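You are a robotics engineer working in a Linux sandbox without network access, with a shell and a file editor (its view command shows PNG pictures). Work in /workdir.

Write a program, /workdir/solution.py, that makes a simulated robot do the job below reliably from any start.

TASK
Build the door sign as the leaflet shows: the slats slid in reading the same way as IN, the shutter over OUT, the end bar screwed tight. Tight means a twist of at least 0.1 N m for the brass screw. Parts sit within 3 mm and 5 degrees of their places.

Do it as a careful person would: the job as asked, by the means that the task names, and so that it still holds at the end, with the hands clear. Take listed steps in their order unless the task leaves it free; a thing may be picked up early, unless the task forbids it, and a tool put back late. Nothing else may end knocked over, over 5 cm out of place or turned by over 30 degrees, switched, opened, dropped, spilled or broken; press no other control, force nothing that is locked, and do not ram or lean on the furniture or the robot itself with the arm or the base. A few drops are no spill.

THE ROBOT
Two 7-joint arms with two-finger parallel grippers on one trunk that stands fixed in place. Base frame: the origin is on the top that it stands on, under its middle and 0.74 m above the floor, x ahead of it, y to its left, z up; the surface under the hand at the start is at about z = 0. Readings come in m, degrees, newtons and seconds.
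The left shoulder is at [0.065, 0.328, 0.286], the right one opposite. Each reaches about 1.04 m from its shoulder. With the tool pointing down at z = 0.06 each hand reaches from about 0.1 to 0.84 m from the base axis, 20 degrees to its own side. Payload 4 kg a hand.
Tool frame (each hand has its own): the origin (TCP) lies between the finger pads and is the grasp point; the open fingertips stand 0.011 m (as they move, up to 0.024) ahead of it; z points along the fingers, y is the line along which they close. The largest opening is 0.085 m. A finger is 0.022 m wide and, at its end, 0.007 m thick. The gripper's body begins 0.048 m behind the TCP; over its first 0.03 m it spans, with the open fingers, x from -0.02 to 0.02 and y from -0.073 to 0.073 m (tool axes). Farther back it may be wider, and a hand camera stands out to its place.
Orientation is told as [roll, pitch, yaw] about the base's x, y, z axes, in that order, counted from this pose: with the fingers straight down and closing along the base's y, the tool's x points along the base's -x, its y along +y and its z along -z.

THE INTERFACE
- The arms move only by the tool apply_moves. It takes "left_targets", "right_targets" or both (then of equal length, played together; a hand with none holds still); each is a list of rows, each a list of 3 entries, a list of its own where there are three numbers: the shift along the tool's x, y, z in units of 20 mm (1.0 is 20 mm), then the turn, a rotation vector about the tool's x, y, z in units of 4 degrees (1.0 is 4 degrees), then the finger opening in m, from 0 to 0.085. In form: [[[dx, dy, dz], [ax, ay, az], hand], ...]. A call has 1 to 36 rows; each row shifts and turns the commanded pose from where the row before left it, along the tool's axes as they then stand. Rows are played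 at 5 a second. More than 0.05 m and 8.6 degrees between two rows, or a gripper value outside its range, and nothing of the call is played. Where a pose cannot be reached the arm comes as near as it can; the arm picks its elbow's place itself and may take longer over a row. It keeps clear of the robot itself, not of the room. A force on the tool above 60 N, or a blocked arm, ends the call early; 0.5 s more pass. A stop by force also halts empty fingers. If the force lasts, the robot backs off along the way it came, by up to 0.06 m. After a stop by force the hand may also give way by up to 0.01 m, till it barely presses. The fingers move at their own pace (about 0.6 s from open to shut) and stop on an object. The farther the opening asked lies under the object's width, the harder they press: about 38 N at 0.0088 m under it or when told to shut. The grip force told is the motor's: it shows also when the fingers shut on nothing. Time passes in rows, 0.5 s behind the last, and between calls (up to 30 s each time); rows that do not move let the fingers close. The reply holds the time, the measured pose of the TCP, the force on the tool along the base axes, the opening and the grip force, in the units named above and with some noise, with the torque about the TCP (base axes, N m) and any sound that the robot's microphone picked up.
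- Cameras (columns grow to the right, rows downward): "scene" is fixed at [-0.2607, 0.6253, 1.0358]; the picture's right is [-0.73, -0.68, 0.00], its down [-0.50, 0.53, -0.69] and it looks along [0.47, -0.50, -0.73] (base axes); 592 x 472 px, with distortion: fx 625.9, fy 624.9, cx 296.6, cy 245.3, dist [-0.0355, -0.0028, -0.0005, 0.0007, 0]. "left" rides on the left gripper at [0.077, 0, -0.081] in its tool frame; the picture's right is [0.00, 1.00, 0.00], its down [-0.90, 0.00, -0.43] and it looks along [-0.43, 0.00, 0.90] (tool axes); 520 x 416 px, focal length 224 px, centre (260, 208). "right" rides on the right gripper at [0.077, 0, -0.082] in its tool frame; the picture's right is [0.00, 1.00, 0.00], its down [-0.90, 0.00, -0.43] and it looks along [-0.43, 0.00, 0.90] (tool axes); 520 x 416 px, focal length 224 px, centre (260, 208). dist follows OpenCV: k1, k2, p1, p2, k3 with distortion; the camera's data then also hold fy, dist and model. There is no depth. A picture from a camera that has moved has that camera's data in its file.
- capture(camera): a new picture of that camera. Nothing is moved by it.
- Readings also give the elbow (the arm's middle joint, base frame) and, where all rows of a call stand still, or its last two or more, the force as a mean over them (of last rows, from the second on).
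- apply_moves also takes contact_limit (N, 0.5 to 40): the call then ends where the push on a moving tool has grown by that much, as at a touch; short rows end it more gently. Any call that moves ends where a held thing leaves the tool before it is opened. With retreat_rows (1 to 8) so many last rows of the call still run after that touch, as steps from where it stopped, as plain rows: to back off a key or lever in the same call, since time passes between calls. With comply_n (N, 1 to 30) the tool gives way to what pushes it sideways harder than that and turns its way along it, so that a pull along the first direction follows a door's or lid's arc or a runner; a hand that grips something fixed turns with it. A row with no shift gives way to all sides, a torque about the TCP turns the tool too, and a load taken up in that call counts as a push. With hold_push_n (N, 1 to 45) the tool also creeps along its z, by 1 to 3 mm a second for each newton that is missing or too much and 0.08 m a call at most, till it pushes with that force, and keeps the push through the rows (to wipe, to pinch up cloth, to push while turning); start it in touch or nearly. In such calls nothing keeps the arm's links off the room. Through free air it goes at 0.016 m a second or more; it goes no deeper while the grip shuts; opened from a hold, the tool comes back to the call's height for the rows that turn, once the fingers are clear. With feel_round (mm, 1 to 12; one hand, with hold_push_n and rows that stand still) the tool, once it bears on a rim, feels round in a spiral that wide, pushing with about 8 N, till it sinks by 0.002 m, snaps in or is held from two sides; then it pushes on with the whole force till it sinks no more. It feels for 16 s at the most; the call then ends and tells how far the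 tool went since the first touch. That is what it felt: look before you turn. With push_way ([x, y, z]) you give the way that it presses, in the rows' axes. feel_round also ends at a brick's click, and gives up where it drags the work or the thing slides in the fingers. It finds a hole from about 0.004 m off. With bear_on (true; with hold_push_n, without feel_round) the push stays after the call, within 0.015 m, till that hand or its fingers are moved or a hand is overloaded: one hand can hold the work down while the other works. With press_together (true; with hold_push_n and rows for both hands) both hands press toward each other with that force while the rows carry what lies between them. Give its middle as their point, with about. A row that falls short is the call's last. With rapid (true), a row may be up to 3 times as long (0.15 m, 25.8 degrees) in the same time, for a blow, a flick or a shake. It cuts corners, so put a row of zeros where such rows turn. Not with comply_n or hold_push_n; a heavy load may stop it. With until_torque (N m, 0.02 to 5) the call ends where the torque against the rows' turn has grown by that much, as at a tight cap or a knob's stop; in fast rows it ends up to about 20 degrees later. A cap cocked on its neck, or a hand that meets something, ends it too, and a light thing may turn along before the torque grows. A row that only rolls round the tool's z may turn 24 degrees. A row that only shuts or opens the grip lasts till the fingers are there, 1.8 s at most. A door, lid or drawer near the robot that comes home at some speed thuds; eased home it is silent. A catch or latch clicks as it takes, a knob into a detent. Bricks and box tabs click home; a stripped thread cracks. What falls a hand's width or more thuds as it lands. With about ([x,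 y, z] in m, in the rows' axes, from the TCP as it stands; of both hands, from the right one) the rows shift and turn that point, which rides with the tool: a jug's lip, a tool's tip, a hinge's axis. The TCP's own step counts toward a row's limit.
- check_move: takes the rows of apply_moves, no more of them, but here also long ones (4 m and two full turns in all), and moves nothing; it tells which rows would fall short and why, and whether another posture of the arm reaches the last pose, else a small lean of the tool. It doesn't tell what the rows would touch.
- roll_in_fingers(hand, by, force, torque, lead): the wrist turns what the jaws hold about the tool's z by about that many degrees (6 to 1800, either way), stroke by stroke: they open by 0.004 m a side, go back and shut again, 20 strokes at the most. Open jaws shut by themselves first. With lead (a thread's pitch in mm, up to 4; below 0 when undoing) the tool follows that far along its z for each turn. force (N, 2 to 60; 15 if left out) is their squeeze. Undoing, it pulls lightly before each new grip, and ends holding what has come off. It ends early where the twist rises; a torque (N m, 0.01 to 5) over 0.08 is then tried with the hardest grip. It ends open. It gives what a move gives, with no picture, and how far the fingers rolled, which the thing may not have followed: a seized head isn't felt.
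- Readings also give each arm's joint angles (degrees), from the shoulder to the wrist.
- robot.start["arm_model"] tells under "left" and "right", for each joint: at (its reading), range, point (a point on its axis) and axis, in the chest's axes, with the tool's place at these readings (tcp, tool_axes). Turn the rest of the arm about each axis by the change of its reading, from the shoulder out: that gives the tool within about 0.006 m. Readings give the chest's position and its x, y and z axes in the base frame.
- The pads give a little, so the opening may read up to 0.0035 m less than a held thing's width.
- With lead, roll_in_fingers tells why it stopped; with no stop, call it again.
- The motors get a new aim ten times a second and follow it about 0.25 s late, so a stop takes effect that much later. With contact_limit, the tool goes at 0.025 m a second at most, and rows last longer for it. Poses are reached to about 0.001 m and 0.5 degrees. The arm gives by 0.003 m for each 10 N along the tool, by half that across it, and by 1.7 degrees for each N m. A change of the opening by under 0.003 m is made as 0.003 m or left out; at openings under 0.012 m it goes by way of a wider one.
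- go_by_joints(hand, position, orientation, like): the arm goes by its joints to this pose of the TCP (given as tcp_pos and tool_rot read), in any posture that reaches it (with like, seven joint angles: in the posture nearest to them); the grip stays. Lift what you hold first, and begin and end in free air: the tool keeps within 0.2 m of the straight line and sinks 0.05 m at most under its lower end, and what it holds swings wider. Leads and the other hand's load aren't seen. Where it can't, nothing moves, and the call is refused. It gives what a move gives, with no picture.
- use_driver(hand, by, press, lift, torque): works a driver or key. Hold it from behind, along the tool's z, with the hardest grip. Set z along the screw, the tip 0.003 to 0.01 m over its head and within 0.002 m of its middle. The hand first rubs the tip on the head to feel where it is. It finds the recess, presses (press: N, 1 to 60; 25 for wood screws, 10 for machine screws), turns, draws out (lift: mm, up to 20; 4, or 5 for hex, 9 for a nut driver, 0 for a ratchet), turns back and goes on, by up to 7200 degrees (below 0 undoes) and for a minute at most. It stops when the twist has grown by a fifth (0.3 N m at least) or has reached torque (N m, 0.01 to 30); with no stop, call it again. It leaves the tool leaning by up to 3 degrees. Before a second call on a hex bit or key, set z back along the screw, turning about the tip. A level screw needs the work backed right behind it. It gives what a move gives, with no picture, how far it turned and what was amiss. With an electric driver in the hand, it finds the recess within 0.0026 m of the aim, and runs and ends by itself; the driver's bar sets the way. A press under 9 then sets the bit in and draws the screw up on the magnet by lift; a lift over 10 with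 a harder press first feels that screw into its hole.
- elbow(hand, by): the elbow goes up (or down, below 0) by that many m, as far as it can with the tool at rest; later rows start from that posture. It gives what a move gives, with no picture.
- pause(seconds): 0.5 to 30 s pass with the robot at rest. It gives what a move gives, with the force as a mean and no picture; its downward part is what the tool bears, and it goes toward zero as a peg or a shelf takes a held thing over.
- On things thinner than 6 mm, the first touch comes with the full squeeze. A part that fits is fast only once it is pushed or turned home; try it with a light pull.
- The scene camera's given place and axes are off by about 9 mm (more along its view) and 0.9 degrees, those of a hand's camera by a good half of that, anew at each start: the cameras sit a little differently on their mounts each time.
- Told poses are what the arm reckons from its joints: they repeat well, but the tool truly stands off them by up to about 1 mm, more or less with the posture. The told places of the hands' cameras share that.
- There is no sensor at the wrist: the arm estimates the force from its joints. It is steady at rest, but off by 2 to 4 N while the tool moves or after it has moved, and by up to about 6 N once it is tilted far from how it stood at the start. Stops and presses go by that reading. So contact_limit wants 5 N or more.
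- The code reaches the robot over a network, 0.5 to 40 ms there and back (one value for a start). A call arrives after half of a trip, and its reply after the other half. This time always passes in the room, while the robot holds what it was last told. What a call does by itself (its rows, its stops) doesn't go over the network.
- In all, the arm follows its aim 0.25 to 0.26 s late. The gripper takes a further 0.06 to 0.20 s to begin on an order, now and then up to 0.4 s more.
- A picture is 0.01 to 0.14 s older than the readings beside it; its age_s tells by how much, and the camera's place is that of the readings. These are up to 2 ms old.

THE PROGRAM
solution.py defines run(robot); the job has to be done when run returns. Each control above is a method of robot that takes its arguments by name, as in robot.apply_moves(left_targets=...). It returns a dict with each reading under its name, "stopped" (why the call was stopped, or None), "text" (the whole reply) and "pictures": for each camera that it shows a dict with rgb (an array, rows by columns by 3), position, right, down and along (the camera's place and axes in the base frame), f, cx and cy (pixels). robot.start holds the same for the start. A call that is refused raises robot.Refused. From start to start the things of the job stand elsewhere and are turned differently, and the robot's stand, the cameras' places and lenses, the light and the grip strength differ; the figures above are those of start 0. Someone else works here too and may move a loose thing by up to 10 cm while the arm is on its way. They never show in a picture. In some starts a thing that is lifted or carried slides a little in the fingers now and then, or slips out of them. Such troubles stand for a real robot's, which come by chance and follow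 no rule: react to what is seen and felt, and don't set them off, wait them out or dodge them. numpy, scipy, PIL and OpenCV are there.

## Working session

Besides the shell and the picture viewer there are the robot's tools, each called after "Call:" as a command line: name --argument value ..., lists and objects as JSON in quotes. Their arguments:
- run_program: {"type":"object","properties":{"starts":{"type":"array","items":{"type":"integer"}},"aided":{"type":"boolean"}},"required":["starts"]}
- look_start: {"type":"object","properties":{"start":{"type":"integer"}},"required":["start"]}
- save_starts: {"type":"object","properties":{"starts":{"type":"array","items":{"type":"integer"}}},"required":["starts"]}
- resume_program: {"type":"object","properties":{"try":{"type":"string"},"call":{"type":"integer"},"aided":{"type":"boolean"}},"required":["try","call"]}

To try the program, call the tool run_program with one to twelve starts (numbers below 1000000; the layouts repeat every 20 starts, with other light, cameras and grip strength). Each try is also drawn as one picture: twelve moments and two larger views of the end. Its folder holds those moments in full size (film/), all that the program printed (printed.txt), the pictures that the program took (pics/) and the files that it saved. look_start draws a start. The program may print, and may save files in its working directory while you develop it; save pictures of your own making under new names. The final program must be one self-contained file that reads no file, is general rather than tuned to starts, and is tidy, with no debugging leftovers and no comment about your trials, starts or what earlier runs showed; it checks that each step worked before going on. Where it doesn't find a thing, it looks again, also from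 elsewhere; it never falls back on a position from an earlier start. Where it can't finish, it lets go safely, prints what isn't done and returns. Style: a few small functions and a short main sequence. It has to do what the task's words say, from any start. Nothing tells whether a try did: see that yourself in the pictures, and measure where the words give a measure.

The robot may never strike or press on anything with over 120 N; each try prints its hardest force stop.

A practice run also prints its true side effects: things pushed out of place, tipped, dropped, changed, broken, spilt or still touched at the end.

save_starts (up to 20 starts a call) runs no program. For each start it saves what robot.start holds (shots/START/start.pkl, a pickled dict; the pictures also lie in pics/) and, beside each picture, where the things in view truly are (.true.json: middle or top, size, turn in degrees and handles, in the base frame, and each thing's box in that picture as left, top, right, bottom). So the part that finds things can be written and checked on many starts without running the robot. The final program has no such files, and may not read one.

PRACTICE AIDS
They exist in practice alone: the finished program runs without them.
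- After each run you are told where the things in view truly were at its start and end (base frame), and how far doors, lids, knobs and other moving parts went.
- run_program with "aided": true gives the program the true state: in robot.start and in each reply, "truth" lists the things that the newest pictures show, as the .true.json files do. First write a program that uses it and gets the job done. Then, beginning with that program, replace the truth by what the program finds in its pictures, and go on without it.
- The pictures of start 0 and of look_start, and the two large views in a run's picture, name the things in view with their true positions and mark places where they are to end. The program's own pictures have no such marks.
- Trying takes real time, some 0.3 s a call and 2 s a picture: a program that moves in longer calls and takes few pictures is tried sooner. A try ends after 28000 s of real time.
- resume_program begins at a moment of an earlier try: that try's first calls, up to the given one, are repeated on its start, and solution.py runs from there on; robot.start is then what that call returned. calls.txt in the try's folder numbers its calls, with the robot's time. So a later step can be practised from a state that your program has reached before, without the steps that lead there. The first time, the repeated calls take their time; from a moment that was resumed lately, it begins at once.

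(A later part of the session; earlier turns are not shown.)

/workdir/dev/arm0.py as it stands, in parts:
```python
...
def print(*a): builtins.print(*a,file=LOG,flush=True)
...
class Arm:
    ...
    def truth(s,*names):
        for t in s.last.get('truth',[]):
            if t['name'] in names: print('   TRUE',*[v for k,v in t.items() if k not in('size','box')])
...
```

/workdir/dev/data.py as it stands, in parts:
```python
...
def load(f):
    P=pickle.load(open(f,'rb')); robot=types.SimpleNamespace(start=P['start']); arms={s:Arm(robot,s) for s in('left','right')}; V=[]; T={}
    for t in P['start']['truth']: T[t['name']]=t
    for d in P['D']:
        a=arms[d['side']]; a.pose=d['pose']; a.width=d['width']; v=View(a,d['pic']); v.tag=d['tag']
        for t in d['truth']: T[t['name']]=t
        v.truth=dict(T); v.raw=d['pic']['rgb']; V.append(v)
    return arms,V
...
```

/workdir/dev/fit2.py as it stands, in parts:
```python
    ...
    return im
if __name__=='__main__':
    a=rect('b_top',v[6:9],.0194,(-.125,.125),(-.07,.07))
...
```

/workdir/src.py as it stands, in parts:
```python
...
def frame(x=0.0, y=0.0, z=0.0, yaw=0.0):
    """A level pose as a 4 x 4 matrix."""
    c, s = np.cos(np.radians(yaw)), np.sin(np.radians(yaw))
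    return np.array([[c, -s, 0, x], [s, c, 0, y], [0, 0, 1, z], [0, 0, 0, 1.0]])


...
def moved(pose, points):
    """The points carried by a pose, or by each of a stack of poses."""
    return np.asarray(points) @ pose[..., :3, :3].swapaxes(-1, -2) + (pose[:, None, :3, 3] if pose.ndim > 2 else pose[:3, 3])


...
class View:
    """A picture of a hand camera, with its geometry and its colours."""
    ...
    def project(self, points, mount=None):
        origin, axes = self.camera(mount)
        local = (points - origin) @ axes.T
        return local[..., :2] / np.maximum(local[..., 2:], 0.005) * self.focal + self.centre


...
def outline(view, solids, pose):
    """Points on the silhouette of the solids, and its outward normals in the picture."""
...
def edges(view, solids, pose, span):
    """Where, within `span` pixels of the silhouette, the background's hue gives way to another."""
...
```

```bash
cd /workdir; cat dev/p5_job.py dev/log.py
```

```text
def clear_lane(hands):
    """Drags the board by its inner rails where there is no room or reach to slide the slats in."""
    board = hands.board
    for _ in range(6):
        moves, costs = hands.bench.board_moves(hands.arms)
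        if any(cost < costs[0] + 0.06 and abs(move).max() < 1e-6 for move, cost in zip(moves, costs)):
            return
        for move in moves[:100]:
            path = [board.pose @ frame(*move * share) for share in np.linspace(0, 1, int(max(np.hypot(*move[:2]) / 0.01, abs(move[3]) / 3)) + 2)]
            options = [(max(hands.bench.effort(arm, pose @ grip, board) for pose in path), arm, grip) for arm in hands.arms for grip in board.grips]
            effort, arm, grip = min(options, key=lambda option: option[0])
            if effort < 2:
                break
        else:
            return
        if hands.pick(arm, board, grip):
            arm.play([arm.tool_for(pose) for pose in path[1:] + path[-1:]])
            board.pose = frame(*(arm.pose @ arm.held)[:2, 3], 0, heading(arm.pose @ arm.held))
            arm.release()
            hands.inspect(0, 0)
            if np.linalg.norm((board.pose - path[-1])[:2, 3]) < 0.008:
                return


def start_in_track(hands, slat, track, lift):
    """Sets the slat's nose under the rails and lets go; False if it did not go in."""
    half, board = slat.high[0], hands.board
    depth = min(0.03, half / 2)
    arm, place = hands.fetch(slat, [frame(MOUTH + 0.006 + half, track, FACE + lift, yaw) for yaw in ((0,) if slat.text else (0, 180))])
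    mouth = arm.tool_for(board.pose @ place)
    arm.slide(frame(z=0.004) @ mouth, 0.01)
    arm.slide(mouth, 0.002)
    nose = [-half * place[0, 0], 0, 0]
    sag = moved(board.pose @ place, nose) - moved(arm.pose @ arm.held, nose)
    arm.slide(frame(*sag) @ arm.tool_for(board.pose @ frame(-0.006 - depth) @ place), 0.004)
    if hands.dropped(arm):
        return False
    view = hands.look(arm)
    if hands.follow(view) and hands.steady(arm, view):
        x, y, _ = moved(np.linalg.inv(board.pose) @ arm.pose @ arm.held, nose)
        if x < MOUTH - 0.6 * depth and abs(y - track) < 0.003:
            slat.pose = board.pose @ frame(x + half, track, FACE, heading(place))
            arm.release()
            arm.rise(0.06)
            return True
    arm.slide(frame(*board.pose[:2, 0] * (depth + 0.01)) @ arm.aim, 0.004)
    hands.put_aside(arm)
    hands.inspect(HOLE, 0)
    return False


def push_home(hands, slat, track, rear):
    """Pushes the slat's rear end with the shut fingers until it lies against the closed end."""
    home = CLOSED_END + 2 * slat.high[0]
    ends = [frame(x, track, FACE + 0.0035 + fingertip(0)) for x in (rear + 0.019, home + 0.009)]
    options = [[hands.board.pose @ end @ frame(yaw=yaw) @ pointing() for end in ends] for yaw in (0, 180)]
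    _, arm, (start, end) = min(((max(hands.bench.effort(arm, pose, slat) for pose in poses) + arm.parked, arm, poses)
                                for arm in hands.arms for poses in options), key=lambda option: option[0])
    hands.reach(arm, frame(z=0.03) @ start, 0.0)
    arm.slide(start, 0.005, contact_limit=8)
    arm.slide(end, 0.007)
    arm.slide(frame(*hands.board.pose[:2, 0] * 0.005) @ arm.aim)
    view = hands.inspect(home, track)
    xs = np.arange(home - 0.006, home + 0.16, 0.0005)
    seen = chart([view], slat.colour, hands.board.pose @ frame(0, track, FACE + slat.top), xs, np.arange(-0.007, 0.0071, 0.001)).mean(0)
    return xs[(seen < 0.5).argmax()] - home


def slide_in(hands, slat, track):
    for lift in (0.0008, 0.0015, 0.0002, 0.001, 0.002):
        if start_in_track(hands, slat, track, lift):
            slat.fitted, rear = True, moved(np.linalg.inv(hands.board.pose), slat.pose[:3, 3])[0] + slat.high[0]
            for _ in range(3):
                if abs(push_home(hands, slat, track, rear)) < 0.002:
                    slat.pose = None
                    return
            break
    raise Unfinished("the " + slat.name + " is not slid home")


def set_bar(hands, bar):
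    for _ in range(4):
        arm, place = hands.fetch(bar, [frame(HOLE, 0, FACE - 0.0003, yaw) for yaw in (90, -90)])
        goal = arm.tool_for(hands.board.pose @ place)
        arm.slide(frame(z=0.008) @ goal, 0.01)
        error = (goal - frame(z=-0.008) @ arm.pose)[:3, 3]
        arm.slide(frame(*error[:2] * 0.7) @ goal, 0.002, contact_limit=6)
        if hands.dropped(arm):
            continue
        arm.release()
        top = hands.feel(HOLE, 0, 0.034)
        if abs(top - BAR_TOP) < 0.0015:
            bar.fitted, bar.pose = True, None
            return
        bar.pose = hands.board.pose @ frame(HOLE, 0, top - bar.top, heading(place))
    raise Unfinished("the end bar is not in its pocket")


def stand_screw(hands, screw):
    """Drops the screw into the bar's hole, feeling for it before letting go."""
    upright = pitch(90) @ np.linalg.inv(SCREW_LYING)
    offsets = [(0, 0), (1.5, 0), (-1.5, 0), (0, 1.5), (0, -1.5), (3, 0), (-3, 0), (1.5, 1.5), (-1.5, -1.5), (1.5, -1.5), (-1.5, 1.5)]
    for _ in range(5):
        arm, place = hands.fetch(screw, [frame(HOLE, 0, BAR_TOP + 0.024, yaw) @ upright for yaw in range(0, 360, 30)])
        rim = arm.tool_for(hands.board.pose @ place)
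        arm.travel(frame(z=0.015) @ rim)
        for offset in offsets:
            aim = frame(*moved(frame(yaw=heading(rim)), [*offset, 0]) / 1000) @ rim
            arm.slide(frame(z=0.003) @ aim, 0.004)
            arm.slide(frame(z=-0.0085) @ aim, 0.002, contact_limit=6)
            entered = arm.pose[2, 3] < rim[2, 3] - 0.005
            if entered or arm.width < screw.width - 0.003:
                break
            arm.slide(frame(z=0.004) @ arm.aim)
        if hands.dropped(arm):
            continue
        if not (entered and hands.steady(arm, hands.look(arm))):
            arm.slide(frame(z=0.012) @ arm.aim, 0.004)
            hands.put_aside(arm)
            continue
        arm.release()
        arm.rise(0.1)
        view = hands.inspect(HOLE, 0)
        ticks = np.arange(-0.003, 0.0031, 0.0005)
        if hole(view, hands.board.pose @ frame(HOLE, 0, BAR_TOP, 90)) is None and hands.feel(HOLE, 0, 0.04) > 0.029:
            screw.fitted, screw.pose = True, None
            return
        screw.pose = hands.board.pose @ frame(HOLE)
        hands.find(screw)
    raise Unfinished("the screw is not in its hole")


def tighten(hands):
    pass


def run(robot):
    hands = Hands(robot)
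    _, name, hours, bar, shutter, screw = hands.things
    steps = [("find the parts", hands.survey),
             ("make room at the board's mouth", lambda: clear_lane(hands)),
             ("slide in the name slat", lambda: slide_in(hands, name, TRACK)),
             ("slide in the hours slat", lambda: slide_in(hands, hours, 0.0)),
             ("slide the shutter over OUT", lambda: slide_in(hands, shutter, -TRACK)),
             ("set the end bar", lambda: set_bar(hands, bar)),
             ("put in the screw", lambda: stand_screw(hands, screw)),
             ("tighten the screw", lambda: tighten(hands))]
    try:
        while steps:
            steps[0][1]()
            steps.pop(0)
    except (Unfinished, robot.Refused) as reason:
        print(f"Stopped: {reason}. Not done:", ", ".join(what for what, _ in steps))
    for arm in hands.arms:
        if arm.load:
            hands.put_aside(arm)
        arm.park()


import builtins, pickle, time, traceback
_L = open('log.txt', 'w'); _T = {}; _N = [0]; _D = [0]; _V = []; _H = []; _NOW = [0]
_NAMES = {'board': 'door sign board', 'screw': 'brass screw'}
def log(*a): builtins.print('%4d %4.0f' % (_N[0], _NOW[0]), ' ' * _D[0], *a, file=_L, flush=True)
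def _p(p): return '(%.1f,%.1f,%.1f,%.1f)' % (*p[:3, 3] * 1e3, heading(p))
def _s(x):
    if isinstance(x, (Thing,)): return x.name
    if isinstance(x, Arm): return x.side[0].upper()
    if isinstance(x, View): return 'v%d' % x.n
    if isinstance(x, Hands): return ''
    if isinstance(x, np.ndarray): return _p(x) if x.shape == (4, 4) else str(np.round(x, 3).tolist())
    if isinstance(x, (float, np.floating)): return '%.4g' % x
    if isinstance(x, (list, tuple)): return '[' + ','.join(map(_s, x)) + ']' if len(x) < 5 else '[%d]' % len(x)
    return str(x)
def _true(th):
    t = _T.get(_NAMES.get(th.name, th.name))
    if t: return frame(*t['centre'], t['yaw'] + (90 if th.name == 'end bar' else 0))
def _err(th):
    T = _true(th)
    if T is None or th.pose is None: return '' if th.pose is None else _p(th.pose)
    d = np.linalg.inv(th.pose @ frame(.011 * (th.name == 'screw'))) @ T
    return _p(th.pose) + ' true' + _p(d)
def _wrap(owner, name, enter=True, extra=None):
    f = getattr(owner, name) if owner else globals()[name]
    def g(*a, **k):
        head = name + ' ' + ' '.join(_s(x) for x in a)
        if enter: log(head)
        _D[0] += 1
        try: r = f(*a, **k)
        finally: _D[0] -= 1
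        if r is not None or extra: log(name if enter else head, '->', _s(r), extra(*a) if extra else '')
        return r
    setattr(owner, name, g) if owner else globals().__setitem__(name, g)
def _inboard():
    B = _true(_H[0].board)
    return '' if B is None else ' '.join(th.name[:2] + _p(np.linalg.inv(frame(*B[:2, 3], 0, heading(B))) @ _true(th)) for th in _H[0].things[1:] if _true(th) is not None and np.linalg.norm((_true(th) - B)[:2, 3]) < .17)
def _heldtrue(h, arm, v):
    T = _true(arm.load); P = arm.pose @ arm.held
    return str(np.round(creep(arm.reference, v, arm.load, arm.held), 2).tolist()) + ('' if T is None else ' true' + _p(np.linalg.inv(P) @ T) + ' tilt %s' % _T[_NAMES.get(arm.load.name, arm.load.name)].get('tilt'))
for _n in ('survey', 'find', 'pick', 'carry', 'lower', 'put_aside', 'fetch', 'feel'): _wrap(Hands, _n)
_wrap(Hands, 'inspect', False, lambda *a: _inboard())
_wrap(Hands, 'calibrate', True, lambda h, a: _s(a.mount * 1e3) + _err(h.board))
_wrap(Hands, 'locate', False, lambda h, v, th, *a: _err(th))
_wrap(Hands, 'confirm', False, lambda h, v, th: 's%.2f ' % _SH[-1] + _err(th))
_wrap(Hands, 'follow', False, lambda h, v: 's%.2f ' % max(_SH[-11:]) + _err(h.board))
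_wrap(Hands, 'steady', False, _heldtrue)
_wrap(Hands, 'detour', False)
for _n in ('clear_lane', 'start_in_track', 'push_home', 'set_bar', 'stand_screw', 'tighten'): _wrap(None, _n)
_SH = []; _refine = refine
def refine(*a, **k):
    r = _refine(*a, **k); _SH.append(r[1]); return r
_look = Hands.look
def _look2(h, arm):
    v = _look(h, arm); v.n = _N[0]
    _V.append(dict(n=v.n, side=arm.side, pose=arm.pose, width=arm.width, mount=arm.mount, lever=arm.lever, held=arm.held, load=arm.load and arm.load.name, truth=dict(_T), poses={t.name: t.pose for t in h.things}))
    pickle.dump(_V, open('views.pkl', 'wb')); return v
Hands.look = _look2
_init = Hands.__init__
def _init2(h, robot): _init(h, robot); _H.append(h)
Hands.__init__ = _init2
_play = Arm.play
def _play2(arm, poses, **k):
    r = _play(arm, poses, **k)
    if not r: log('!', arm.side[0], 'wanted', _p(poses[-1]), 'at', _p(arm.pose), 'w%.1f' % (arm.width * 1e3), arm.stopped, np.round(arm.reply[arm.side + '_joint angles']).astype(int).tolist() if not arm.stopped else '')
    return r
Arm.play = _play2
class _Robot:
    def __init__(self, robot): self.r, self.start, self.Refused = robot, robot.start, robot.Refused
    def __getattr__(self, name):
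        def call(**k):
            r = getattr(self.r, name)(**k); _N[0] += 1; _NOW[0] = r.get('time', _NOW[0])
            for t in r.get('truth') or (): _T[t['name']] = t
            if name == 'roll_in_fingers': log('roll', k, r['stopped'], r.get('fingers rolled'), [l for l in r['text'].split('\n') if 'roll' in l or 'sound' in l][:3])
            return r
        return call
_run = run
def run(robot):
    for t in robot.start.get('truth') or (): _T[t['name']] = t
    try: _run(_Robot(robot))
    except Exception: log(traceback.format_exc()); raise
    log('END', _inboard())
```

```bash
cd /workdir; cut -c1-260 runs/020_start15/log.txt; echo; head -70 runs/020_start0/log.txt | cut -c1-260
```

```text
   0    0  survey 
  14   28   locate  [6] board [0.3, 0.0] 0.85 0.15 -> True (219.4,83.4,-0.0,8.2) true(3.8,-6.0,12.0,-0.2)
  20   43   calibrate  L
  33   68    locate  [v33] board [0.219, 0.083] 0.15 0.05 -> True (222.8,83.5,-0.0,8.0) true(0.4,-5.6,12.0,0.0)
  33   68   calibrate -> [5] [-8.612, 4.502, -4.662, 4.492, -61.377, 119.074](225.0,78.4,-0.0,15.6) true(-1.1,-0.1,12.0,-7.6)
  33   68   calibrate  R
  49   97    locate  [v49] board [0.225, 0.078] 0.15 0.05 -> True (225.4,81.7,-0.0,8.4) true(-1.9,-3.4,12.0,-0.4)
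  49   97   calibrate -> [5] [-3.455, 0.203, -2.624, -3.279, -0.284, -13.273](224.0,79.0,-0.0,7.6) true(-0.1,-1.0,12.0,0.4)
  49   97   locate  [16] name slat [0.224, 0.079] 0.55 0.1 -> True (480.2,153.9,-0.0,-93.6) true(-1.0,-2.2,6.0,1.6)
  49   97   locate  [16] hours slat [0.224, 0.079] 0.55 0.1 -> True (412.4,179.1,-0.0,-86.3) true(-0.1,-2.4,6.0,1.3)
  49   97   locate  [16] end bar [0.224, 0.079] 0.55 0.1 -> True (241.3,-203.2,0.0,115.6) true(-3.3,-2.6,8.0,-0.6)
  49   97   locate  [16] shutter [0.224, 0.079] 0.55 0.1 -> True (198.7,-53.9,-0.0,169.7) true(-1.5,0.9,11.0,0.3)
  49   97   locate  [16] screw [0.224, 0.079] 0.55 0.1 -> True (456.9,-431.1,-0.0,87.0) true(367.3,159.8,4.0,-16.0)
  49   97  clear_lane 
  49   97  start_in_track  name slat 0.03575 0.0008
  49   97   fetch  name slat [(145.3,35.8,16.8,0.0)]
  49   97    pick  L name slat (0.0,0.0,28.0,0.0)
  56  136     locate  [v56] name slat [0.48, 0.154] 0.13 -> False (480.2,153.9,-0.0,-93.6) true(-1.0,-2.2,6.0,1.6)
  56  136     find  name slat
  63  146      locate  [v59,v61,v63] name slat [0.48, 0.154] 0.25 0.25 -> True (479.1,153.8,-0.0,-85.4) true(-1.3,-1.0,6.0,-6.6)
  63  146    pick -> False 
  63  146    pick  L name slat (0.0,0.0,28.0,0.0)
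  65  153     locate  [v65] name slat [0.479, 0.154] 0.13 -> False (479.1,153.8,-0.0,-85.4) true(-1.3,-1.0,6.0,-6.6)
  65  153     find  name slat
  72  163      locate  [v68,v70,v72] name slat [0.479, 0.154] 0.25 0.25 -> True (478.9,153.7,-0.0,-85.3) true(-1.4,-0.8,6.0,-6.7)
  72  163    pick -> False 
  72  163    pick  L name slat (0.0,0.0,28.0,0.0)
  74  169     locate  [v74] name slat [0.479, 0.154] 0.13 -> True (479.4,152.6,0.0,-84.8) true(-2.5,-1.2,6.0,-7.2)
  74  169     confirm  v74 name slat -> False s0.39 (479.4,152.6,0.0,-84.8) true(-2.5,-1.2,6.0,-7.2)
  76  171     confirm  v76 name slat -> True s0.60 (478.6,153.1,0.0,-84.8) true(-2.0,-0.4,6.0,-7.2)
  79  174     confirm  v79 name slat -> False s0.26 (478.6,153.1,0.0,-84.8) true(-1.6,3.5,6.0,0.8)
  81  176    pick -> False 
  81  176    pick  L name slat (0.0,0.0,28.0,0.0)
  83  177     locate  [v83] name slat [0.479, 0.153] 0.13 -> True (483.4,158.2,0.0,-77.3) true(2.8,-2.0,6.0,-6.7)
  83  177     confirm  v83 name slat -> False s0.23 (483.4,158.2,0.0,-77.3) true(2.8,-2.0,6.0,-6.7)
  85  179     confirm  v85 name slat -> False s0.51 (483.4,158.2,0.0,-77.3) true(2.8,-2.0,6.0,-6.7)
  86  180    pick -> False 
  86  180    pick  L name slat (0.0,0.0,28.0,0.0)
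  88  181     locate  [v88] name slat [0.483, 0.158] 0.13 -> True (480.8,155.4,0.0,-76.7) true(0.7,1.1,6.0,-7.3)
  88  181     confirm  v88 name slat -> False s0.43 (480.8,155.4,0.0,-76.7) true(0.7,1.1,6.0,-7.3)
  90  183     confirm  v90 name slat -> True s0.64 (482.6,154.1,0.0,-76.8) true(-1.0,-0.3,6.0,-7.2)
  93  186     confirm  v93 name slat -> False s0.44 (482.6,154.1,0.0,-76.8) true(-1.0,3.8,6.0,0.8)
  95  188    pick -> False 
  95  188    pick  L name slat (0.0,0.0,28.0,0.0)
  97  189     locate  [v97] name slat [0.483, 0.154] 0.13 -> False (482.6,154.1,0.0,-76.8) true(-1.0,3.8,6.0,0.8)
  97  189     find  name slat
 104  199      locate  [v100,v102,v104] name slat [0.483, 0.154] 0.25 0.25 -> True (486.9,154.1,-0.0,-69.9) true(-2.1,-0.2,6.0,-6.1)
 104  199    pick -> False 
 104  199    detour  name slat [(363.3,133.6,16.8,7.6)] -> [2.059,L,(0.0,0.0,28.0,0.0),(404.0,-11.0,0.0,30.0)] 
 104  199    pick  L name slat (0.0,0.0,28.0,0.0)
 106  208     locate  [v106] name slat [0.487, 0.154] 0.13 -> True (485.7,152.0,-0.0,-68.7) true(-3.6,1.8,6.0,-7.3)
 106  208     confirm  v106 name slat -> False s0.48 (485.7,152.0,-0.0,-68.7) true(-3.6,1.8,6.0,-7.3)
 108  210     confirm  v108 name slat -> True s0.60 (486.2,154.6,0.0,-68.9) true(-1.4,0.4,6.0,-7.1)
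 111  213     confirm  v111 name slat -> False s0.48 (486.2,154.6,0.0,-68.9) true(-1.3,3.5,6.0,-0.1)
 113  216    pick -> False 
 113  216    detour  name slat [(363.3,133.6,16.8,7.6)] -> [1.759,R,(0.0,0.0,28.0,180.0),(404.0,-11.0,0.0,-150.0)] 
 113  216    pick  L name slat (0.0,0.0,28.0,0.0)
 115  220     locate  [v115] name slat [0.486, 0.155] 0.13 -> False (486.2,154.6,0.0,-68.9) true(-2.1,-1.5,6.0,-0.1)
 115  220     find  name slat
 122  230      locate  [v118,v120,v122] name slat [0.486, 0.155] 0.25 0.25 -> True (486.8,150.4,-0.0,-61.9) true(-6.3,0.2,6.0,-7.1)
 122  230    pick -> False 
 122  230    detour  name slat [(363.3,133.6,16.8,7.6)] -> [1.621,R,(0.0,0.0,28.0,180.0),(404.0,-11.0,0.0,-150.0)] 
 122  230    pick  R name slat (0.0,0.0,28.0,180.0)
 125  240     ! l wanted (60.0,505.0,220.0,180.0) at (60.0,502.1,215.8,-179.4) w84.8 None [6, -42, 51, 137, 32, 75, -153]
 129  251     locate  [v129] name slat [0.487, 0.15] 0.13 -> True (484.4,156.8,-0.0,-69.6) true(0.6,-0.7,6.0,0.6)
 129  251     confirm  v129 name slat -> True s0.71 (484.4,156.8,0.0,-69.6) true(0.6,-0.7,6.0,0.6)
 131  253     confirm  v131 name slat -> True s0.80 (483.9,156.9,0.0,-69.7) true(0.9,-0.2,6.0,0.7)
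 134  256     confirm  v134 name slat -> True s0.91 (485.2,157.1,0.0,-70.0) true(1.3,0.3,6.0,0.0)
 134  256    pick -> True 
 134  256    carry  R (363.3,133.6,16.8,7.6)
 136  261    carry -> True 
 137  261    steady  R v137 -> True [[-0.25, 0.85], [0.0, 0.99], [0.0, 0.97], [4.5, 0.41]] true(0.7,-0.8,5.8,0.9) tilt 0
 137  261    confirm  v137 board -> True s0.76 (223.4,80.0,-0.0,7.6) true(0.3,-2.0,12.0,0.4)
 137  261   fetch -> [R,(145.3,35.8,16.8,0.0)] 
 141  266   follow  v141 -> True s0.86 (223.1,80.1,-0.0,7.8) true(0.8,-1.2,12.0,0.2)
 141  266   steady  R v141 -> True [[-0.25, 0.86], [0.0, 0.99], [0.0, 0.97], [-0.25, 0.57]] true(0.8,-0.0,6.0,0.4) tilt 0
 143  268  start_in_track -> True 
 143  268  push_home  name slat 0.03575 0.1902
 151  288    follow  v151 -> True s0.99 (223.6,80.5,-0.0,7.7) true(0.2,-1.5,12.0,0.3)
 151  288   inspect  0.0593 0.03575 -> v151 na(-21.2,36.3,22.0,0.0) sh(-42.4,-129.4,11.0,162.0) sc(74.8,-135.7,4.0,63.0)
 151  288  push_home -> -0.0045 
 151  288  push_home  name slat 0.03575 0.1902
 158  307    follow  v158 -> True s0.99 (223.8,80.5,-0.0,7.8) true(0.0,-1.5,12.0,0.2)
 158  307   inspect  0.0593 0.03575 -> v158 na(-21.2,36.3,22.0,0.0) sh(-42.4,-129.4,11.0,162.0) sc(74.8,-135.7,4.0,63.0)
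 158  307  push_home -> -0.0045 
 158  307  push_home  name slat 0.03575 0.1902
 165  326    follow  v165 -> True s0.99 (223.5,80.7,-0.0,7.7) true(0.3,-1.7,12.0,0.3)
 165  326   inspect  0.0593 0.03575 -> v165 na(-21.2,36.3,22.0,0.0) sh(-42.4,-129.4,11.0,162.0) sc(74.8,-135.7,4.0,63.0)
 165  326  push_home -> -0.0045 
 168  338  END na(-21.2,36.3,22.0,0.0) sh(-42.4,-129.4,11.0,162.0) sc(74.8,-135.7,4.0,63.0)

   0    0  survey 
  14   27   locate  [6] board [0.3, 0.0] 0.85 0.15 -> True (207.1,78.9,0.0,-90.7) true(-4.2,2.9,12.0,2.7)
  20   42   calibrate  L
  33   67    locate  [v33] board [0.207, 0.079] 0.15 0.05 -> True (208.5,79.1,0.0,-87.8) true(-3.8,1.6,12.0,-0.2)
  33   67   calibrate -> [5] [-3.784, -4.044, -1.367, 0.327, -13.916, 39.484](209.0,83.7,0.0,-85.5) true(0.7,1.0,12.0,-2.5)
  33   67   calibrate  R
  49   96    locate  [v49] board [0.209, 0.084] 0.15 0.05 -> True (217.3,85.4,0.0,-88.1) true(2.2,-7.4,12.0,0.1)
  49   96   calibrate -> [5] [20.855, -0.512, -4.51, -10.505, 116.092, -244.989](208.9,82.9,0.0,-103.4) true(-0.3,1.1,12.0,15.4)
  49   96   locate  [16] name slat [0.209, 0.083] 0.55 0.1 -> True (472.6,164.2,-0.0,-87.5) true(4.0,-4.8,6.0,-2.5)
  49   96   locate  [16] hours slat [0.209, 0.083] 0.55 0.1 -> False 
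  49   96   find  hours slat
  56  116    locate  [v52,v54,v56] hours slat [0.209, 0.083] 0.25 0.25 -> True (360.8,19.4,0.0,102.2) true(39.0,-21.0,6.0,15.8)
  56  116   locate  [16] end bar [0.209, 0.083] 0.55 0.1 -> True (502.5,-41.9,0.0,81.2) true(13.0,26.8,8.0,15.8)
  56  116   locate  [16] shutter [0.209, 0.083] 0.55 0.1 -> True (338.2,-125.9,-0.0,118.9) true(-23.7,11.0,11.0,-1.9)
  56  116   locate  [16] screw [0.209, 0.083] 0.55 0.1 -> True (415.0,148.6,0.0,128.4) true(56.0,-11.1,4.0,18.6)
  56  116  clear_lane 
  56  116  start_in_track  name slat 0.03575 0.0008
  56  116   fetch  name slat [(145.3,35.8,16.8,0.0)]
  56  116    pick  R name slat (0.0,0.0,28.0,180.0)
  58  132     locate  [v58] name slat [0.473, 0.164] 0.13 -> True (466.6,161.7,-0.0,-105.5) true(1.2,1.8,6.0,15.5)
  58  132    pick -> False 
  58  132    pick  R name slat (0.0,0.0,28.0,180.0)
  60  134     locate  [v60] name slat [0.467, 0.162] 0.13 -> True (465.1,154.4,-0.0,-105.6) true(-6.1,1.3,6.0,15.6)
  60  134     confirm  v60 name slat -> True s0.62 (465.1,154.4,-0.0,-105.5) true(-6.1,1.3,6.0,15.5)
  62  135     confirm  v62 name slat -> True s0.77 (467.3,154.1,-0.0,-105.6) true(-5.9,-0.9,6.0,15.6)
  65  138     confirm  v65 name slat -> False s0.14 (467.3,154.1,-0.0,-105.6) true(-5.0,-0.6,6.0,-0.4)
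  67  141    pick -> False 
  67  141    pick  R name slat (0.0,0.0,28.0,180.0)
  69  142     locate  [v69] name slat [0.467, 0.154] 0.13 -> True (469.1,158.6,-0.0,-121.5) true(0.2,-1.1,6.0,15.5)
  69  142     confirm  v69 name slat -> True s0.80 (469.1,158.6,-0.0,-121.5) true(0.2,-1.1,6.0,15.5)
  71  144     confirm  v71 name slat -> True s0.89 (468.2,159.1,0.0,-121.8) true(0.2,-0.1,6.0,15.8)
  74  147     confirm  v74 name slat -> False s0.12 (468.2,159.1,0.0,-121.8) true(-0.1,-1.5,6.0,-1.2)
  76  149    pick -> False 
  76  149    pick  R name slat (0.0,0.0,28.0,180.0)
  78  150     locate  [v78] name slat [0.468, 0.159] 0.13 -> True (467.3,160.4,0.0,-138.1) true(0.5,0.1,6.0,15.1)
  78  150    pick -> False 
  78  150    pick  L name slat (0.0,0.0,28.0,0.0)
  82  161     ! r wanted (60.0,-505.0,220.0,-180.0) at (58.0,-502.0,216.0,179.7) w60.0 None [-36, -19, 40, 136, 14, 60, -112]
  86  173     locate  [v86] name slat [0.467, 0.16] 0.13 -> True (466.2,159.0,0.0,-120.3) true(-1.2,0.2,6.0,-2.7)
  86  173    pick -> False 
  86  173    pick  L name slat (0.0,0.0,28.0,0.0)
  88  174     locate  [v88] name slat [0.466, 0.159] 0.13 -> True (466.3,159.2,0.0,-120.2) true(-1.0,0.2,6.0,-2.8)
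  88  174     confirm  v88 name slat -> True s0.70 (466.3,159.3,0.0,-120.1) true(-1.0,0.2,6.0,-2.9)
  90  176     confirm  v90 name slat -> True s0.73 (466.4,159.2,0.0,-120.2) true(-0.9,0.1,6.0,-2.8)
  93  179     confirm  v93 name slat -> True s0.82 (465.7,159.5,0.0,-118.1) true(-1.0,0.9,6.0,-2.9)
  93  179    pick -> True 
  93  179    carry  L (210.0,-66.7,16.8,-103.4)
  94  180     ! l wanted (466.4,159.2,73.0,-120.2) at (466.0,159.9,72.0,-120.2) w0.0 stopped in row 5 (left hand): the held thing left the tool; the commanded pose is now the measured one 
  95  182     find  name slat
 102  192      locate  [v98,v100,v102] name slat [0.466, 0.16] 0.25 0.25 -> True (460.1,164.5,-0.0,-117.2) true(-0.9,0.6,6.0,-2.8)
 102  192    carry -> False 
 102  192    pick  L name slat (0.0,0.0,28.0,0.0)
 104  199     locate  [v104] name slat [0.46, 0.164] 0.13 -> True (459.6,163.9,0.0,-117.2) true(-1.6,0.7,6.0,-2.8)
 104  199     confirm  v104 name slat -> True s0.58 (459.6,163.9,0.0,-117.2) true(-1.6,0.7,6.0,-2.8)
 106  201     confirm  v106 name slat -> True s0.79 (459.8,163.6,0.0,-117.1) true(-1.8,0.5,6.0,-2.9)
 109  204     confirm  v109 name slat -> True s0.88 (459.3,164.2,0.0,-114.9) true(-1.1,0.3,6.0,-2.1)
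 109  204    pick -> True 
 109  204    carry  L (210.0,-66.7,16.8,-103.4)
 111  208    carry -> True 
 112  208    steady  L v112 -> False [[0.5, 0.75], [0.0, 0.99], [0.0, 0.96], [1.5, 0.7]] true(-0.0,1.0,5.4,0.5) tilt 0
 112  208    put_aside  L
 112  208     carry  L (478.9,202.9,0.0,90.0)
 114  216     carry -> True 
 114  216     lower  L (478.9,202.9,0.0,90.0)
 120  224     follow  v120 -> False s0.21 (208.9,82.9,0.0,-103.4) true(-0.3,1.1,12.0,15.4)
 120  224     find  board
 127  234      locate  [v123,v125,v127] board [0.209, 0.083] 0.25 0.25 -> True (209.0,83.2,-0.0,-85.4) true(0.2,1.0,12.0,-2.6)
 129  237     follow  v129 -> True s0.92 (205.7,85.6,-0.0,-85.3) true(3.0,4.1,12.0,-2.7)
 129  237    inspect  0.07 0 -> v129 ho(26.7,162.2,6.0,-154.0)
 129  237    pick  L name slat (0.0,0.0,28.0,0.0)
```

```bash
cd /workdir; sed -n 1,60p dev/collect.py | cut -c1-220; cat dev/data.py | cut -c1-220; head -16 runs/020_start8/log.txt | cut -c1-220;  head -16 runs/020_start11/log.txt | cut -c1-220
```

```text
import pickle, builtins
def run(robot):
    LOG=open('log.txt','w'); D=[]; T={}
    def log(*a): builtins.print(*a,file=LOG,flush=True)
    def st(a,tag):
        q=a.joints(a.aim); log(tag,a.side[0],np.round(a.pose[:3,3],3),'q',np.round(a.reply[a.side+'_joint angles']).astype(int),'ik',None if q is None else np.round(q).astype(int),a.reply['time'],a.stopped,[v for k,v in 
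    def cap(a,tag):
        r=robot.capture(camera=a.side); p=r['pictures'][a.side]
        for t in r['truth']: T[t['name']]=t
        D.append(dict(tag=tag,side=a.side,pic=p,pose=a.pose,width=a.width,truth=r['truth'],reply={k:v for k,v in a.reply.items() if k not in('pictures','truth','text')})); st(a,tag)
    arms=[Arm(robot,'left'),Arm(robot,'right')]
    for t in robot.start['truth']: T[t['name']]=t
    for a in arms:
        st(a,'start'); a.untangle(); st(a,'untangle')
    for a in arms:
        r,az,z,_,_=a.polar(a.aim)
        for tw in (0,-60,-120):
            a.travel(a.at(r,az,.33,-tw*a.sign)); cap(a,'survey')
    for a in arms: a.park(); st(a,'park')
    def pose(n):
        t=T[n]; return frame(*t['centre'][:2],0,t['yaw']+(90 if n=='end bar' else 0))
    names=[n for n in ('name slat','hours slat','shutter','end bar','brass screw') if n in T]
    done=set()
    for a in arms:
        B=pose('door sign board'); r,az=a.polar(B)[:2]
        for tw,z,lean in ((90,.16,0),(0,.2,0),(-90,.13,0),(-70,.09,-15)) if .2<r<.68 else ():
            g=a.at(r,az,z,tw*a.sign,lean)
            if np.isfinite(a.strain(g)): a.unpark(g); a.travel(g); cap(a,'door sign board')
        for n in names:
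            if n in done: continue
            o=[(a.strain(g,frame(z=-.05)@g)+(g[0,0]>.5),f,g) for f in (0,180) for g in [pose(n)@frame(z=.11,yaw=f)@pointing()]]
            c,f,g=min(o,key=lambda v:v[:2])
            if c>1.2 and a.side=='left' or not np.isfinite(c): continue
            done.add(n); a.opening=.045; a.unpark(g); a.travel(frame(z=.03)@g); a.slide(g); cap(a,n); a.slide(frame(z=-.055)@g); cap(a,n); a.slide(frame(z=.03)@g)
        a.park(); st(a,'park')
    pickle.dump(dict(start={k:v for k,v in robot.start.items()},D=D,lever={a.side:a.lever for a in arms}),open('data.pkl','wb'))
import pickle,glob,sys,types,time
sys.path.insert(0,'/workdir')
from src import *
NAMES={'board':'door sign board','screw':'brass screw'}
def load(f):
    P=pickle.load(open(f,'rb')); robot=types.SimpleNamespace(start=P['start']); arms={s:Arm(robot,s) for s in('left','right')}; V=[]; T={}
    for t in P['start']['truth']: T[t['name']]=t
    for d in P['D']:
        a=arms[d['side']]; a.pose=d['pose']; a.width=d['width']; v=View(a,d['pic']); v.tag=d['tag']
        for t in d['truth']: T[t['name']]=t
        v.truth=dict(T); v.raw=d['pic']['rgb']; V.append(v)
    return arms,V
def true(v,th):
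    t=v.truth.get(NAMES.get(th.name,th.name))
    return None if t is None else frame(*t['centre'][:2],0,t['yaw']+(90 if th.name=='end bar' else 0))
FILES=sorted(glob.glob('/workdir/runs/01[89]_start*/data.pkl'),key=lambda f:int(f.split('start')[1].split('/')[0]))
def tag(f): return f.split('start')[1].split('/')[0]
def draw(v,solids,pose,k=2,span=3):
    im=cv2.resize(v.raw[...,::-1],None,fx=k,fy=k,interpolation=cv2.INTER_CUBIC)
    pts,nr=outline(v,solids,pose)
    for u in v.project(moved(pose,pts)): cv2.circle(im,tuple(int(x) for x in np.round((u+.5)*k-.5)),0,(0,0,255),-1)
    pts,nr,seen,_=edges(v,solids,pose,span); u=v.project(moved(pose,pts)); u=u+nr*(seen-(u*nr).sum(1))[:,None]
    for x in u: cv2.circle(im,tuple(int(y) for y in np.round((x+.5)*k-.5)),0,(0,255,0),-1)
    return im
def calibrated(f):
    import os
    arms,V=load(f); B=things()[0]; c=f.replace('data.pkl','mount.pkl')
    if not os.path.exists(c):
        for s,a in arms.items():
            W=[v for v in V if v.arm is a and v.tag in('survey','door sign board')]
            if len(W)>4: refine(W,B.solids,true(W[-1],B),calibrate=True)
        pickle.dump({s:a.mount for s,a in arms.items()},open(c,'wb'))
    for s,m in pickle.load(open(c,'rb')).items(): arms[s].mount=m
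    return arms,V
from multiprocessing import Pool
cv2.setNumThreads(1)
np.set_printoptions(suppress=True,precision=1,linewidth=200)
def each(one):
    with Pool(2) as p:
        for l in p.imap(one,FILES): print(l,flush=True)
   0    0  survey 
  14   27   locate  [6] board [0.3, 0.0] 0.85 0.15 -> True (233.6,112.8,-0.0,-43.2) true(1.6,3.2,12.0,-0.8)
  20   43   calibrate  L
  33   68    locate  [v33] board [0.234, 0.113] 0.15 0.05 -> True (229.7,118.8,-0.0,-43.4) true(8.6,1.5,12.0,-0.6)
  33   68   calibrate -> [5] [4.671, 1.134, 7.884, -6.312, -14.261, 32.405](236.5,114.2,-0.0,-41.4) true(0.5,0.2,12.0,-2.6)
  33   68   calibrate  R
  49   97    locate  [v49] board [0.236, 0.114] 0.15 0.05 -> True (239.5,113.7,-0.0,-43.2) true(-2.0,-1.5,12.0,-0.8)
  49   97   calibrate -> [5] [-0.576, -1.741, -5.417, 3.923, -11.288, 32.808](236.7,114.3,-0.0,-41.1) true(0.4,-0.0,12.0,-2.9)
  49   97   locate  [16] name slat [0.237, 0.114] 0.55 0.1 -> True (489.0,64.8,0.0,88.8) true(-9.8,-0.2,6.0,-1.8)
  49   97   locate  [16] hours slat [0.237, 0.114] 0.55 0.1 -> True (426.6,221.7,-0.0,-91.1) true(8.6,4.6,6.0,-1.9)
  49   97   locate  [16] end bar [0.237, 0.114] 0.55 0.1 -> True (328.8,-243.8,0.0,129.5) true(4.1,-1.1,8.0,177.5)
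  49   97   locate  [16] shutter [0.237, 0.114] 0.55 0.1 -> True (188.8,-138.3,-0.0,109.8) true(6.8,9.0,11.0,-2.8)
  49   97   locate  [16] screw [0.237, 0.114] 0.55 0.1 -> True (399.2,-32.8,-0.0,-11.0) true(-4.3,-9.1,4.0,-66.0)
  49   97  clear_lane 
  49   97  start_in_track  name slat 0.03575 0.0008
  49   97   fetch  name slat [(145.3,35.8,16.8,0.0)]
   0    0  survey 
  14   28   locate  [6] board [0.3, 0.0] 0.85 0.15 -> True (241.5,131.8,0.0,-103.3) true(0.4,1.6,12.0,-0.7)
  20   44   calibrate  L
  33   69    locate  [v33] board [0.241, 0.132] 0.15 0.05 -> True (244.5,130.8,0.0,-103.4) true(0.1,-1.5,12.0,-0.6)
  33   69   calibrate -> [5] [14.515, -4.063, 4.91, 12.65, 88.161, -184.978](244.8,131.1,0.0,-115.2) true(0.9,-1.6,12.0,11.2)
  33   69   calibrate  R
  49   98    locate  [v49] board [0.245, 0.131] 0.15 0.05 -> True (242.7,130.2,0.0,-103.5) true(-0.8,0.1,12.0,-0.5)
  49   98   calibrate -> [5] [-32.682, 7.514, 8.54, -6.637, -192.366, 396.78](244.0,131.1,0.0,-78.2) true(-0.1,-1.0,12.0,-25.8)
  49   98   locate  [16] name slat [0.244, 0.131] 0.55 0.1 -> False 
  49   98   find  name slat
  56  116    locate  [v52,v54,v56] name slat [0.244, 0.131] 0.25 0.25 -> True (441.8,223.9,-0.0,-60.9) true(92.8,-28.5,6.0,-25.1)
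  56  116   locate  [16] hours slat [0.244, 0.131] 0.55 0.1 -> True (379.1,138.3,0.0,-110.0) true(-23.0,-14.9,6.0,11.0)
  56  116   locate  [16] end bar [0.244, 0.131] 0.55 0.1 -> True (394.6,-250.5,-0.0,80.7) true(13.5,62.6,8.0,154.3)
  56  116   locate  [16] shutter [0.244, 0.131] 0.55 0.1 -> True (318.4,-154.3,-0.0,123.6) true(44.8,-16.2,11.0,154.4)
  56  116   locate  [16] screw [0.244, 0.131] 0.55 0.1 -> True (680.4,-397.1,-0.0,18.5) true(-76.8,236.2,4.0,47.5)
  56  116  clear_lane 
```

```bash
cd /workdir; ls runs/020_start15 runs/020_start15/pics | head -70; python3 - <<'E'
import pickle,numpy as np
V=pickle.load(open('runs/020_start15/views.pkl','rb'))
v=[v for v in V if v['n']==151][0]
for k,t in v['truth'].items(): print(k,{a:b for a,b in t.items() if a not in('name','box','boxes')})
E
```

```text
runs/020_start15:
calls.txt
film
film.png
log.txt
pics
printed.txt
solution.py
views.pkl

runs/020_start15/pics:
000_left.json
000_left.png
000_right.json
000_right.png
000_scene.json
000_scene.png
006_left.json
006_left.png
008_left.json
008_left.png
011_left.json
011_left.png
013_right.json
013_right.png
015_right.json
015_right.png
018_right.json
018_right.png
033_left.json
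033_left.png
035_left.json
035_left.png
038_left.json
038_left.png
042_left.json
042_left.png
044_left.json
044_left.png
053_right.json
053_right.png
055_right.json
055_right.png
058_right.json
058_right.png
062_right.json
062_right.png
064_right.json
064_right.png
074_left.json
074_left.png
077_left.json
077_left.png
080_left.json
080_left.png
082_left.json
082_left.png
085_left.json
085_left.png
088_left.json
088_left.png
090_left.json
090_left.png
093_left.json
093_left.png
095_left.json
095_left.png
097_left.json
097_left.png
101_left.json
door sign board {'centre': [0.224, 0.079, 0.012], 'size': [0.23, 0.124, 0.024], 'yaw': 8.0, 'tilt': 0, 'foot_top_z': [0.0, 0.024]}
name slat {'centre': [0.198, 0.112, 0.022], 'size': [0.159, 0.031, 0.011], 'yaw': 8.0, 'tilt': 0, 'foot_top_z': [0.016, 0.027]}
hours slat {'centre': [0.41, 0.179, 0.006], 'size': [0.159, 0.031, 0.011], 'yaw': -85.0, 'tilt': 0, 'foot_top_z': [0.0, 0.011]}
shutter {'centre': [0.2, -0.055, 0.011], 'size': [0.079, 0.031, 0.021], 'yaw': 170.0, 'tilt': 0, 'foot_top_z': [0.0, 0.021]}
end bar {'centre': [0.245, -0.205, 0.008], 'size': [0.017, 0.112, 0.016], 'yaw': 25.0, 'tilt': 0, 'foot_top_z': [0.0, 0.016]}
brass screw {'centre': [0.317, -0.045, 0.004], 'size': [0.011, 0.011, 0.026], 'yaw': 71.0, 'tilt': 82, 'foot_top_z': [-0.003, 0.011]}
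letter c {'centre': [0.441, 0.401, 0.008], 'size': [0.043, 0.054, 0.016], 'yaw': -104.0, 'tilt': 0, 'foot_top_z': [0.0, 0.016]}
leaflet {'centre': [0.626, 0.033, 0.133], 'size': [0.42, 0.193, 0.265], 'yaw': -90.0, 'tilt': 0, 'foot_top_z': [0.0, 0.265]}
screw holder {'centre': [0.418, -0.135, 0.009], 'size': [0.04, 0.04, 0.017], 'yaw': -90.0, 'tilt': 0, 'foot_top_z': [0.0, 0.017]}
letter e {'centre': [0.433, 0.48, 0.008], 'size': [0.038, 0.054, 0.016], 'yaw': -84.0, 'tilt': 0, 'foot_top_z': [0.0, 0.016]}
cross screwdriver {'centre': [0.271, 0.269, 0.015], 'size': [0.204, 0.034, 0.031], 'yaw': -155.0, 'tilt': 0, 'foot_top_z': [0.0, 0.031], 'handles': [[0.322, 0.293, 0.015]]}
insulating tape {'centre': [0.66, 0.51, 0.01], 'size': [0.062, 0.062, 0.019], 'yaw': 90.0, 'tilt': 0, 'foot_top_z': [0.0, 0.019]}
letter i {'centre': [0.441, 0.56, 0.008], 'size': [0.013, 0.054, 0.016], 'yaw': -110.0, 'tilt': 0, 'foot_top_z': [0.0, 0.016]}
mug {'centre': [0.65, -0.31, 0.048], 'size': [0.116, 0.078, 0.095], 'yaw': 130.0, 'tilt': 0, 'foot_top_z': [0.0, 0.095], 'handles': [[0.616, -0.269, 0.056]]}
letter a {'centre': [0.433, 0.64, 0.008], 'size': [0.05, 0.054, 0.016], 'yaw': -80.0, 'tilt': 0, 'foot_top_z': [0.0, 0.016]}
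name board {'centre': [0.298, 0.68, 0.013], 'size': [0.47, 0.14, 0.025], 'yaw': -90.0, 'tilt': 0, 'foot_top_z': [0.0, 0.025]}
```

```bash
cd /workdir; cat runs/020_start15/pics/006_left.json; echo; cat > dev/rv.py <<'E'
import pickle,glob,sys,types,json,os
sys.path.insert(0,'/workdir')
from src import *
np.set_printoptions(suppress=True,precision=1,linewidth=200)
NAMES={'board':'door sign board','screw':'brass screw'}
class Run:
    def __init__(s,name):
        s.dir='/workdir/runs/'+name; s.V=pickle.load(open(s.dir+'/views.pkl','rb'))
        s.files=[f for f in sorted(glob.glob(s.dir+'/pics/*.png'),key=lambda f:int(os.path.basename(f).split('_')[0])) if not os.path.basename(f).startswith('000_')]
        s.files=s.files[-len(s.V):]
        s.index={v['n']:i for i,v in enumerate(s.V)}
    def __getitem__(s,n):
        d=s.V[s.index[n]]; f=s.files[s.index[n]]; assert d['side'] in f
        j=json.load(open(f[:-4]+'.json')); j=j.get('camera',j) if isinstance(j.get('camera'),dict) else j
        j['rgb']=cv2.imread(f)[...,::-1].copy()
        a=types.SimpleNamespace(pose=d['pose'],width=d['width'],mount=d['mount'],lever=d['lever'],held=d['held'],side=d['side'])
        v=View(a,j); v.raw=j['rgb']; v.d=d; v.n=n; v.poses=d['poses']; v.truth=d['truth']; return v
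def true(v,th):
    t=v.truth.get(NAMES.get(th.name,th.name))
    return None if t is None else frame(*t['centre'][:2],max(t['foot_top_z'][0],0),t['yaw']+(90 if th.name=='end bar' else 0))
def draw(v,solids,pose,k=2,span=3,im=None):
    im=cv2.resize(v.raw[...,::-1],None,fx=k,fy=k,interpolation=cv2.INTER_CUBIC) if im is None else im
    pts,nr=outline(v,solids,pose)
    for u in v.project(moved(pose,pts)): cv2.circle(im,tuple(int(x) for x in np.round((u+.5)*k-.5)),0,(0,0,255),-1)
    pts,nr,seen,_=edges(v,solids,pose,span); u=v.project(moved(pose,pts)); u=u+nr*(seen-(u*nr).sum(1))[:,None]
    for x in u: cv2.circle(im,tuple(int(y) for y in np.round((x+.5)*k-.5)),0,(0,255,0),-1)
    return im
def sheet(ims,cols,out='/tmp/o.png'):
    h=max(i.shape[0] for i in ims); w=max(i.shape[1] for i in ims); rows=-(-len(ims)//cols); S=np.zeros((rows*h,cols*w,3),np.uint8)
    for k,i in enumerate(ims): S[k//cols*h:k//cols*h+i.shape[0],k%cols*w:k%cols*w+i.shape[1]]=i
    cv2.imwrite(out,S)
def label(im,t):
    im=np.ascontiguousarray(im); cv2.putText(im,str(t),(4,16),0,.55,(0,255,255),2); return im
if __name__=='__main__':
    R=Run(sys.argv[1]); k=float(sys.argv[2]); ns=[int(a) for a in sys.argv[3:]]
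    sheet([label(cv2.resize(R[n].raw[...,::-1],None,fx=k,fy=k,interpolation=cv2.INTER_CUBIC if k>1 else cv2.INTER_AREA),n) for n in ns],min(len(ns),max(1,int(1600/(520*k)))))
E
python3 dev/rv.py 020_start15 1.3 134 137 141 151
```

```text
{"position": [0.5542, 0.2707, 0.4121], "right": [-0.1182, -0.9929, -0.0067], "down": [-0.8975, 0.1039, 0.4286], "along": [-0.425, 0.0567, -0.9035], "f": 224.2, "cx": 260.0, "cy": 208.0, "age_s": 0.048}
```

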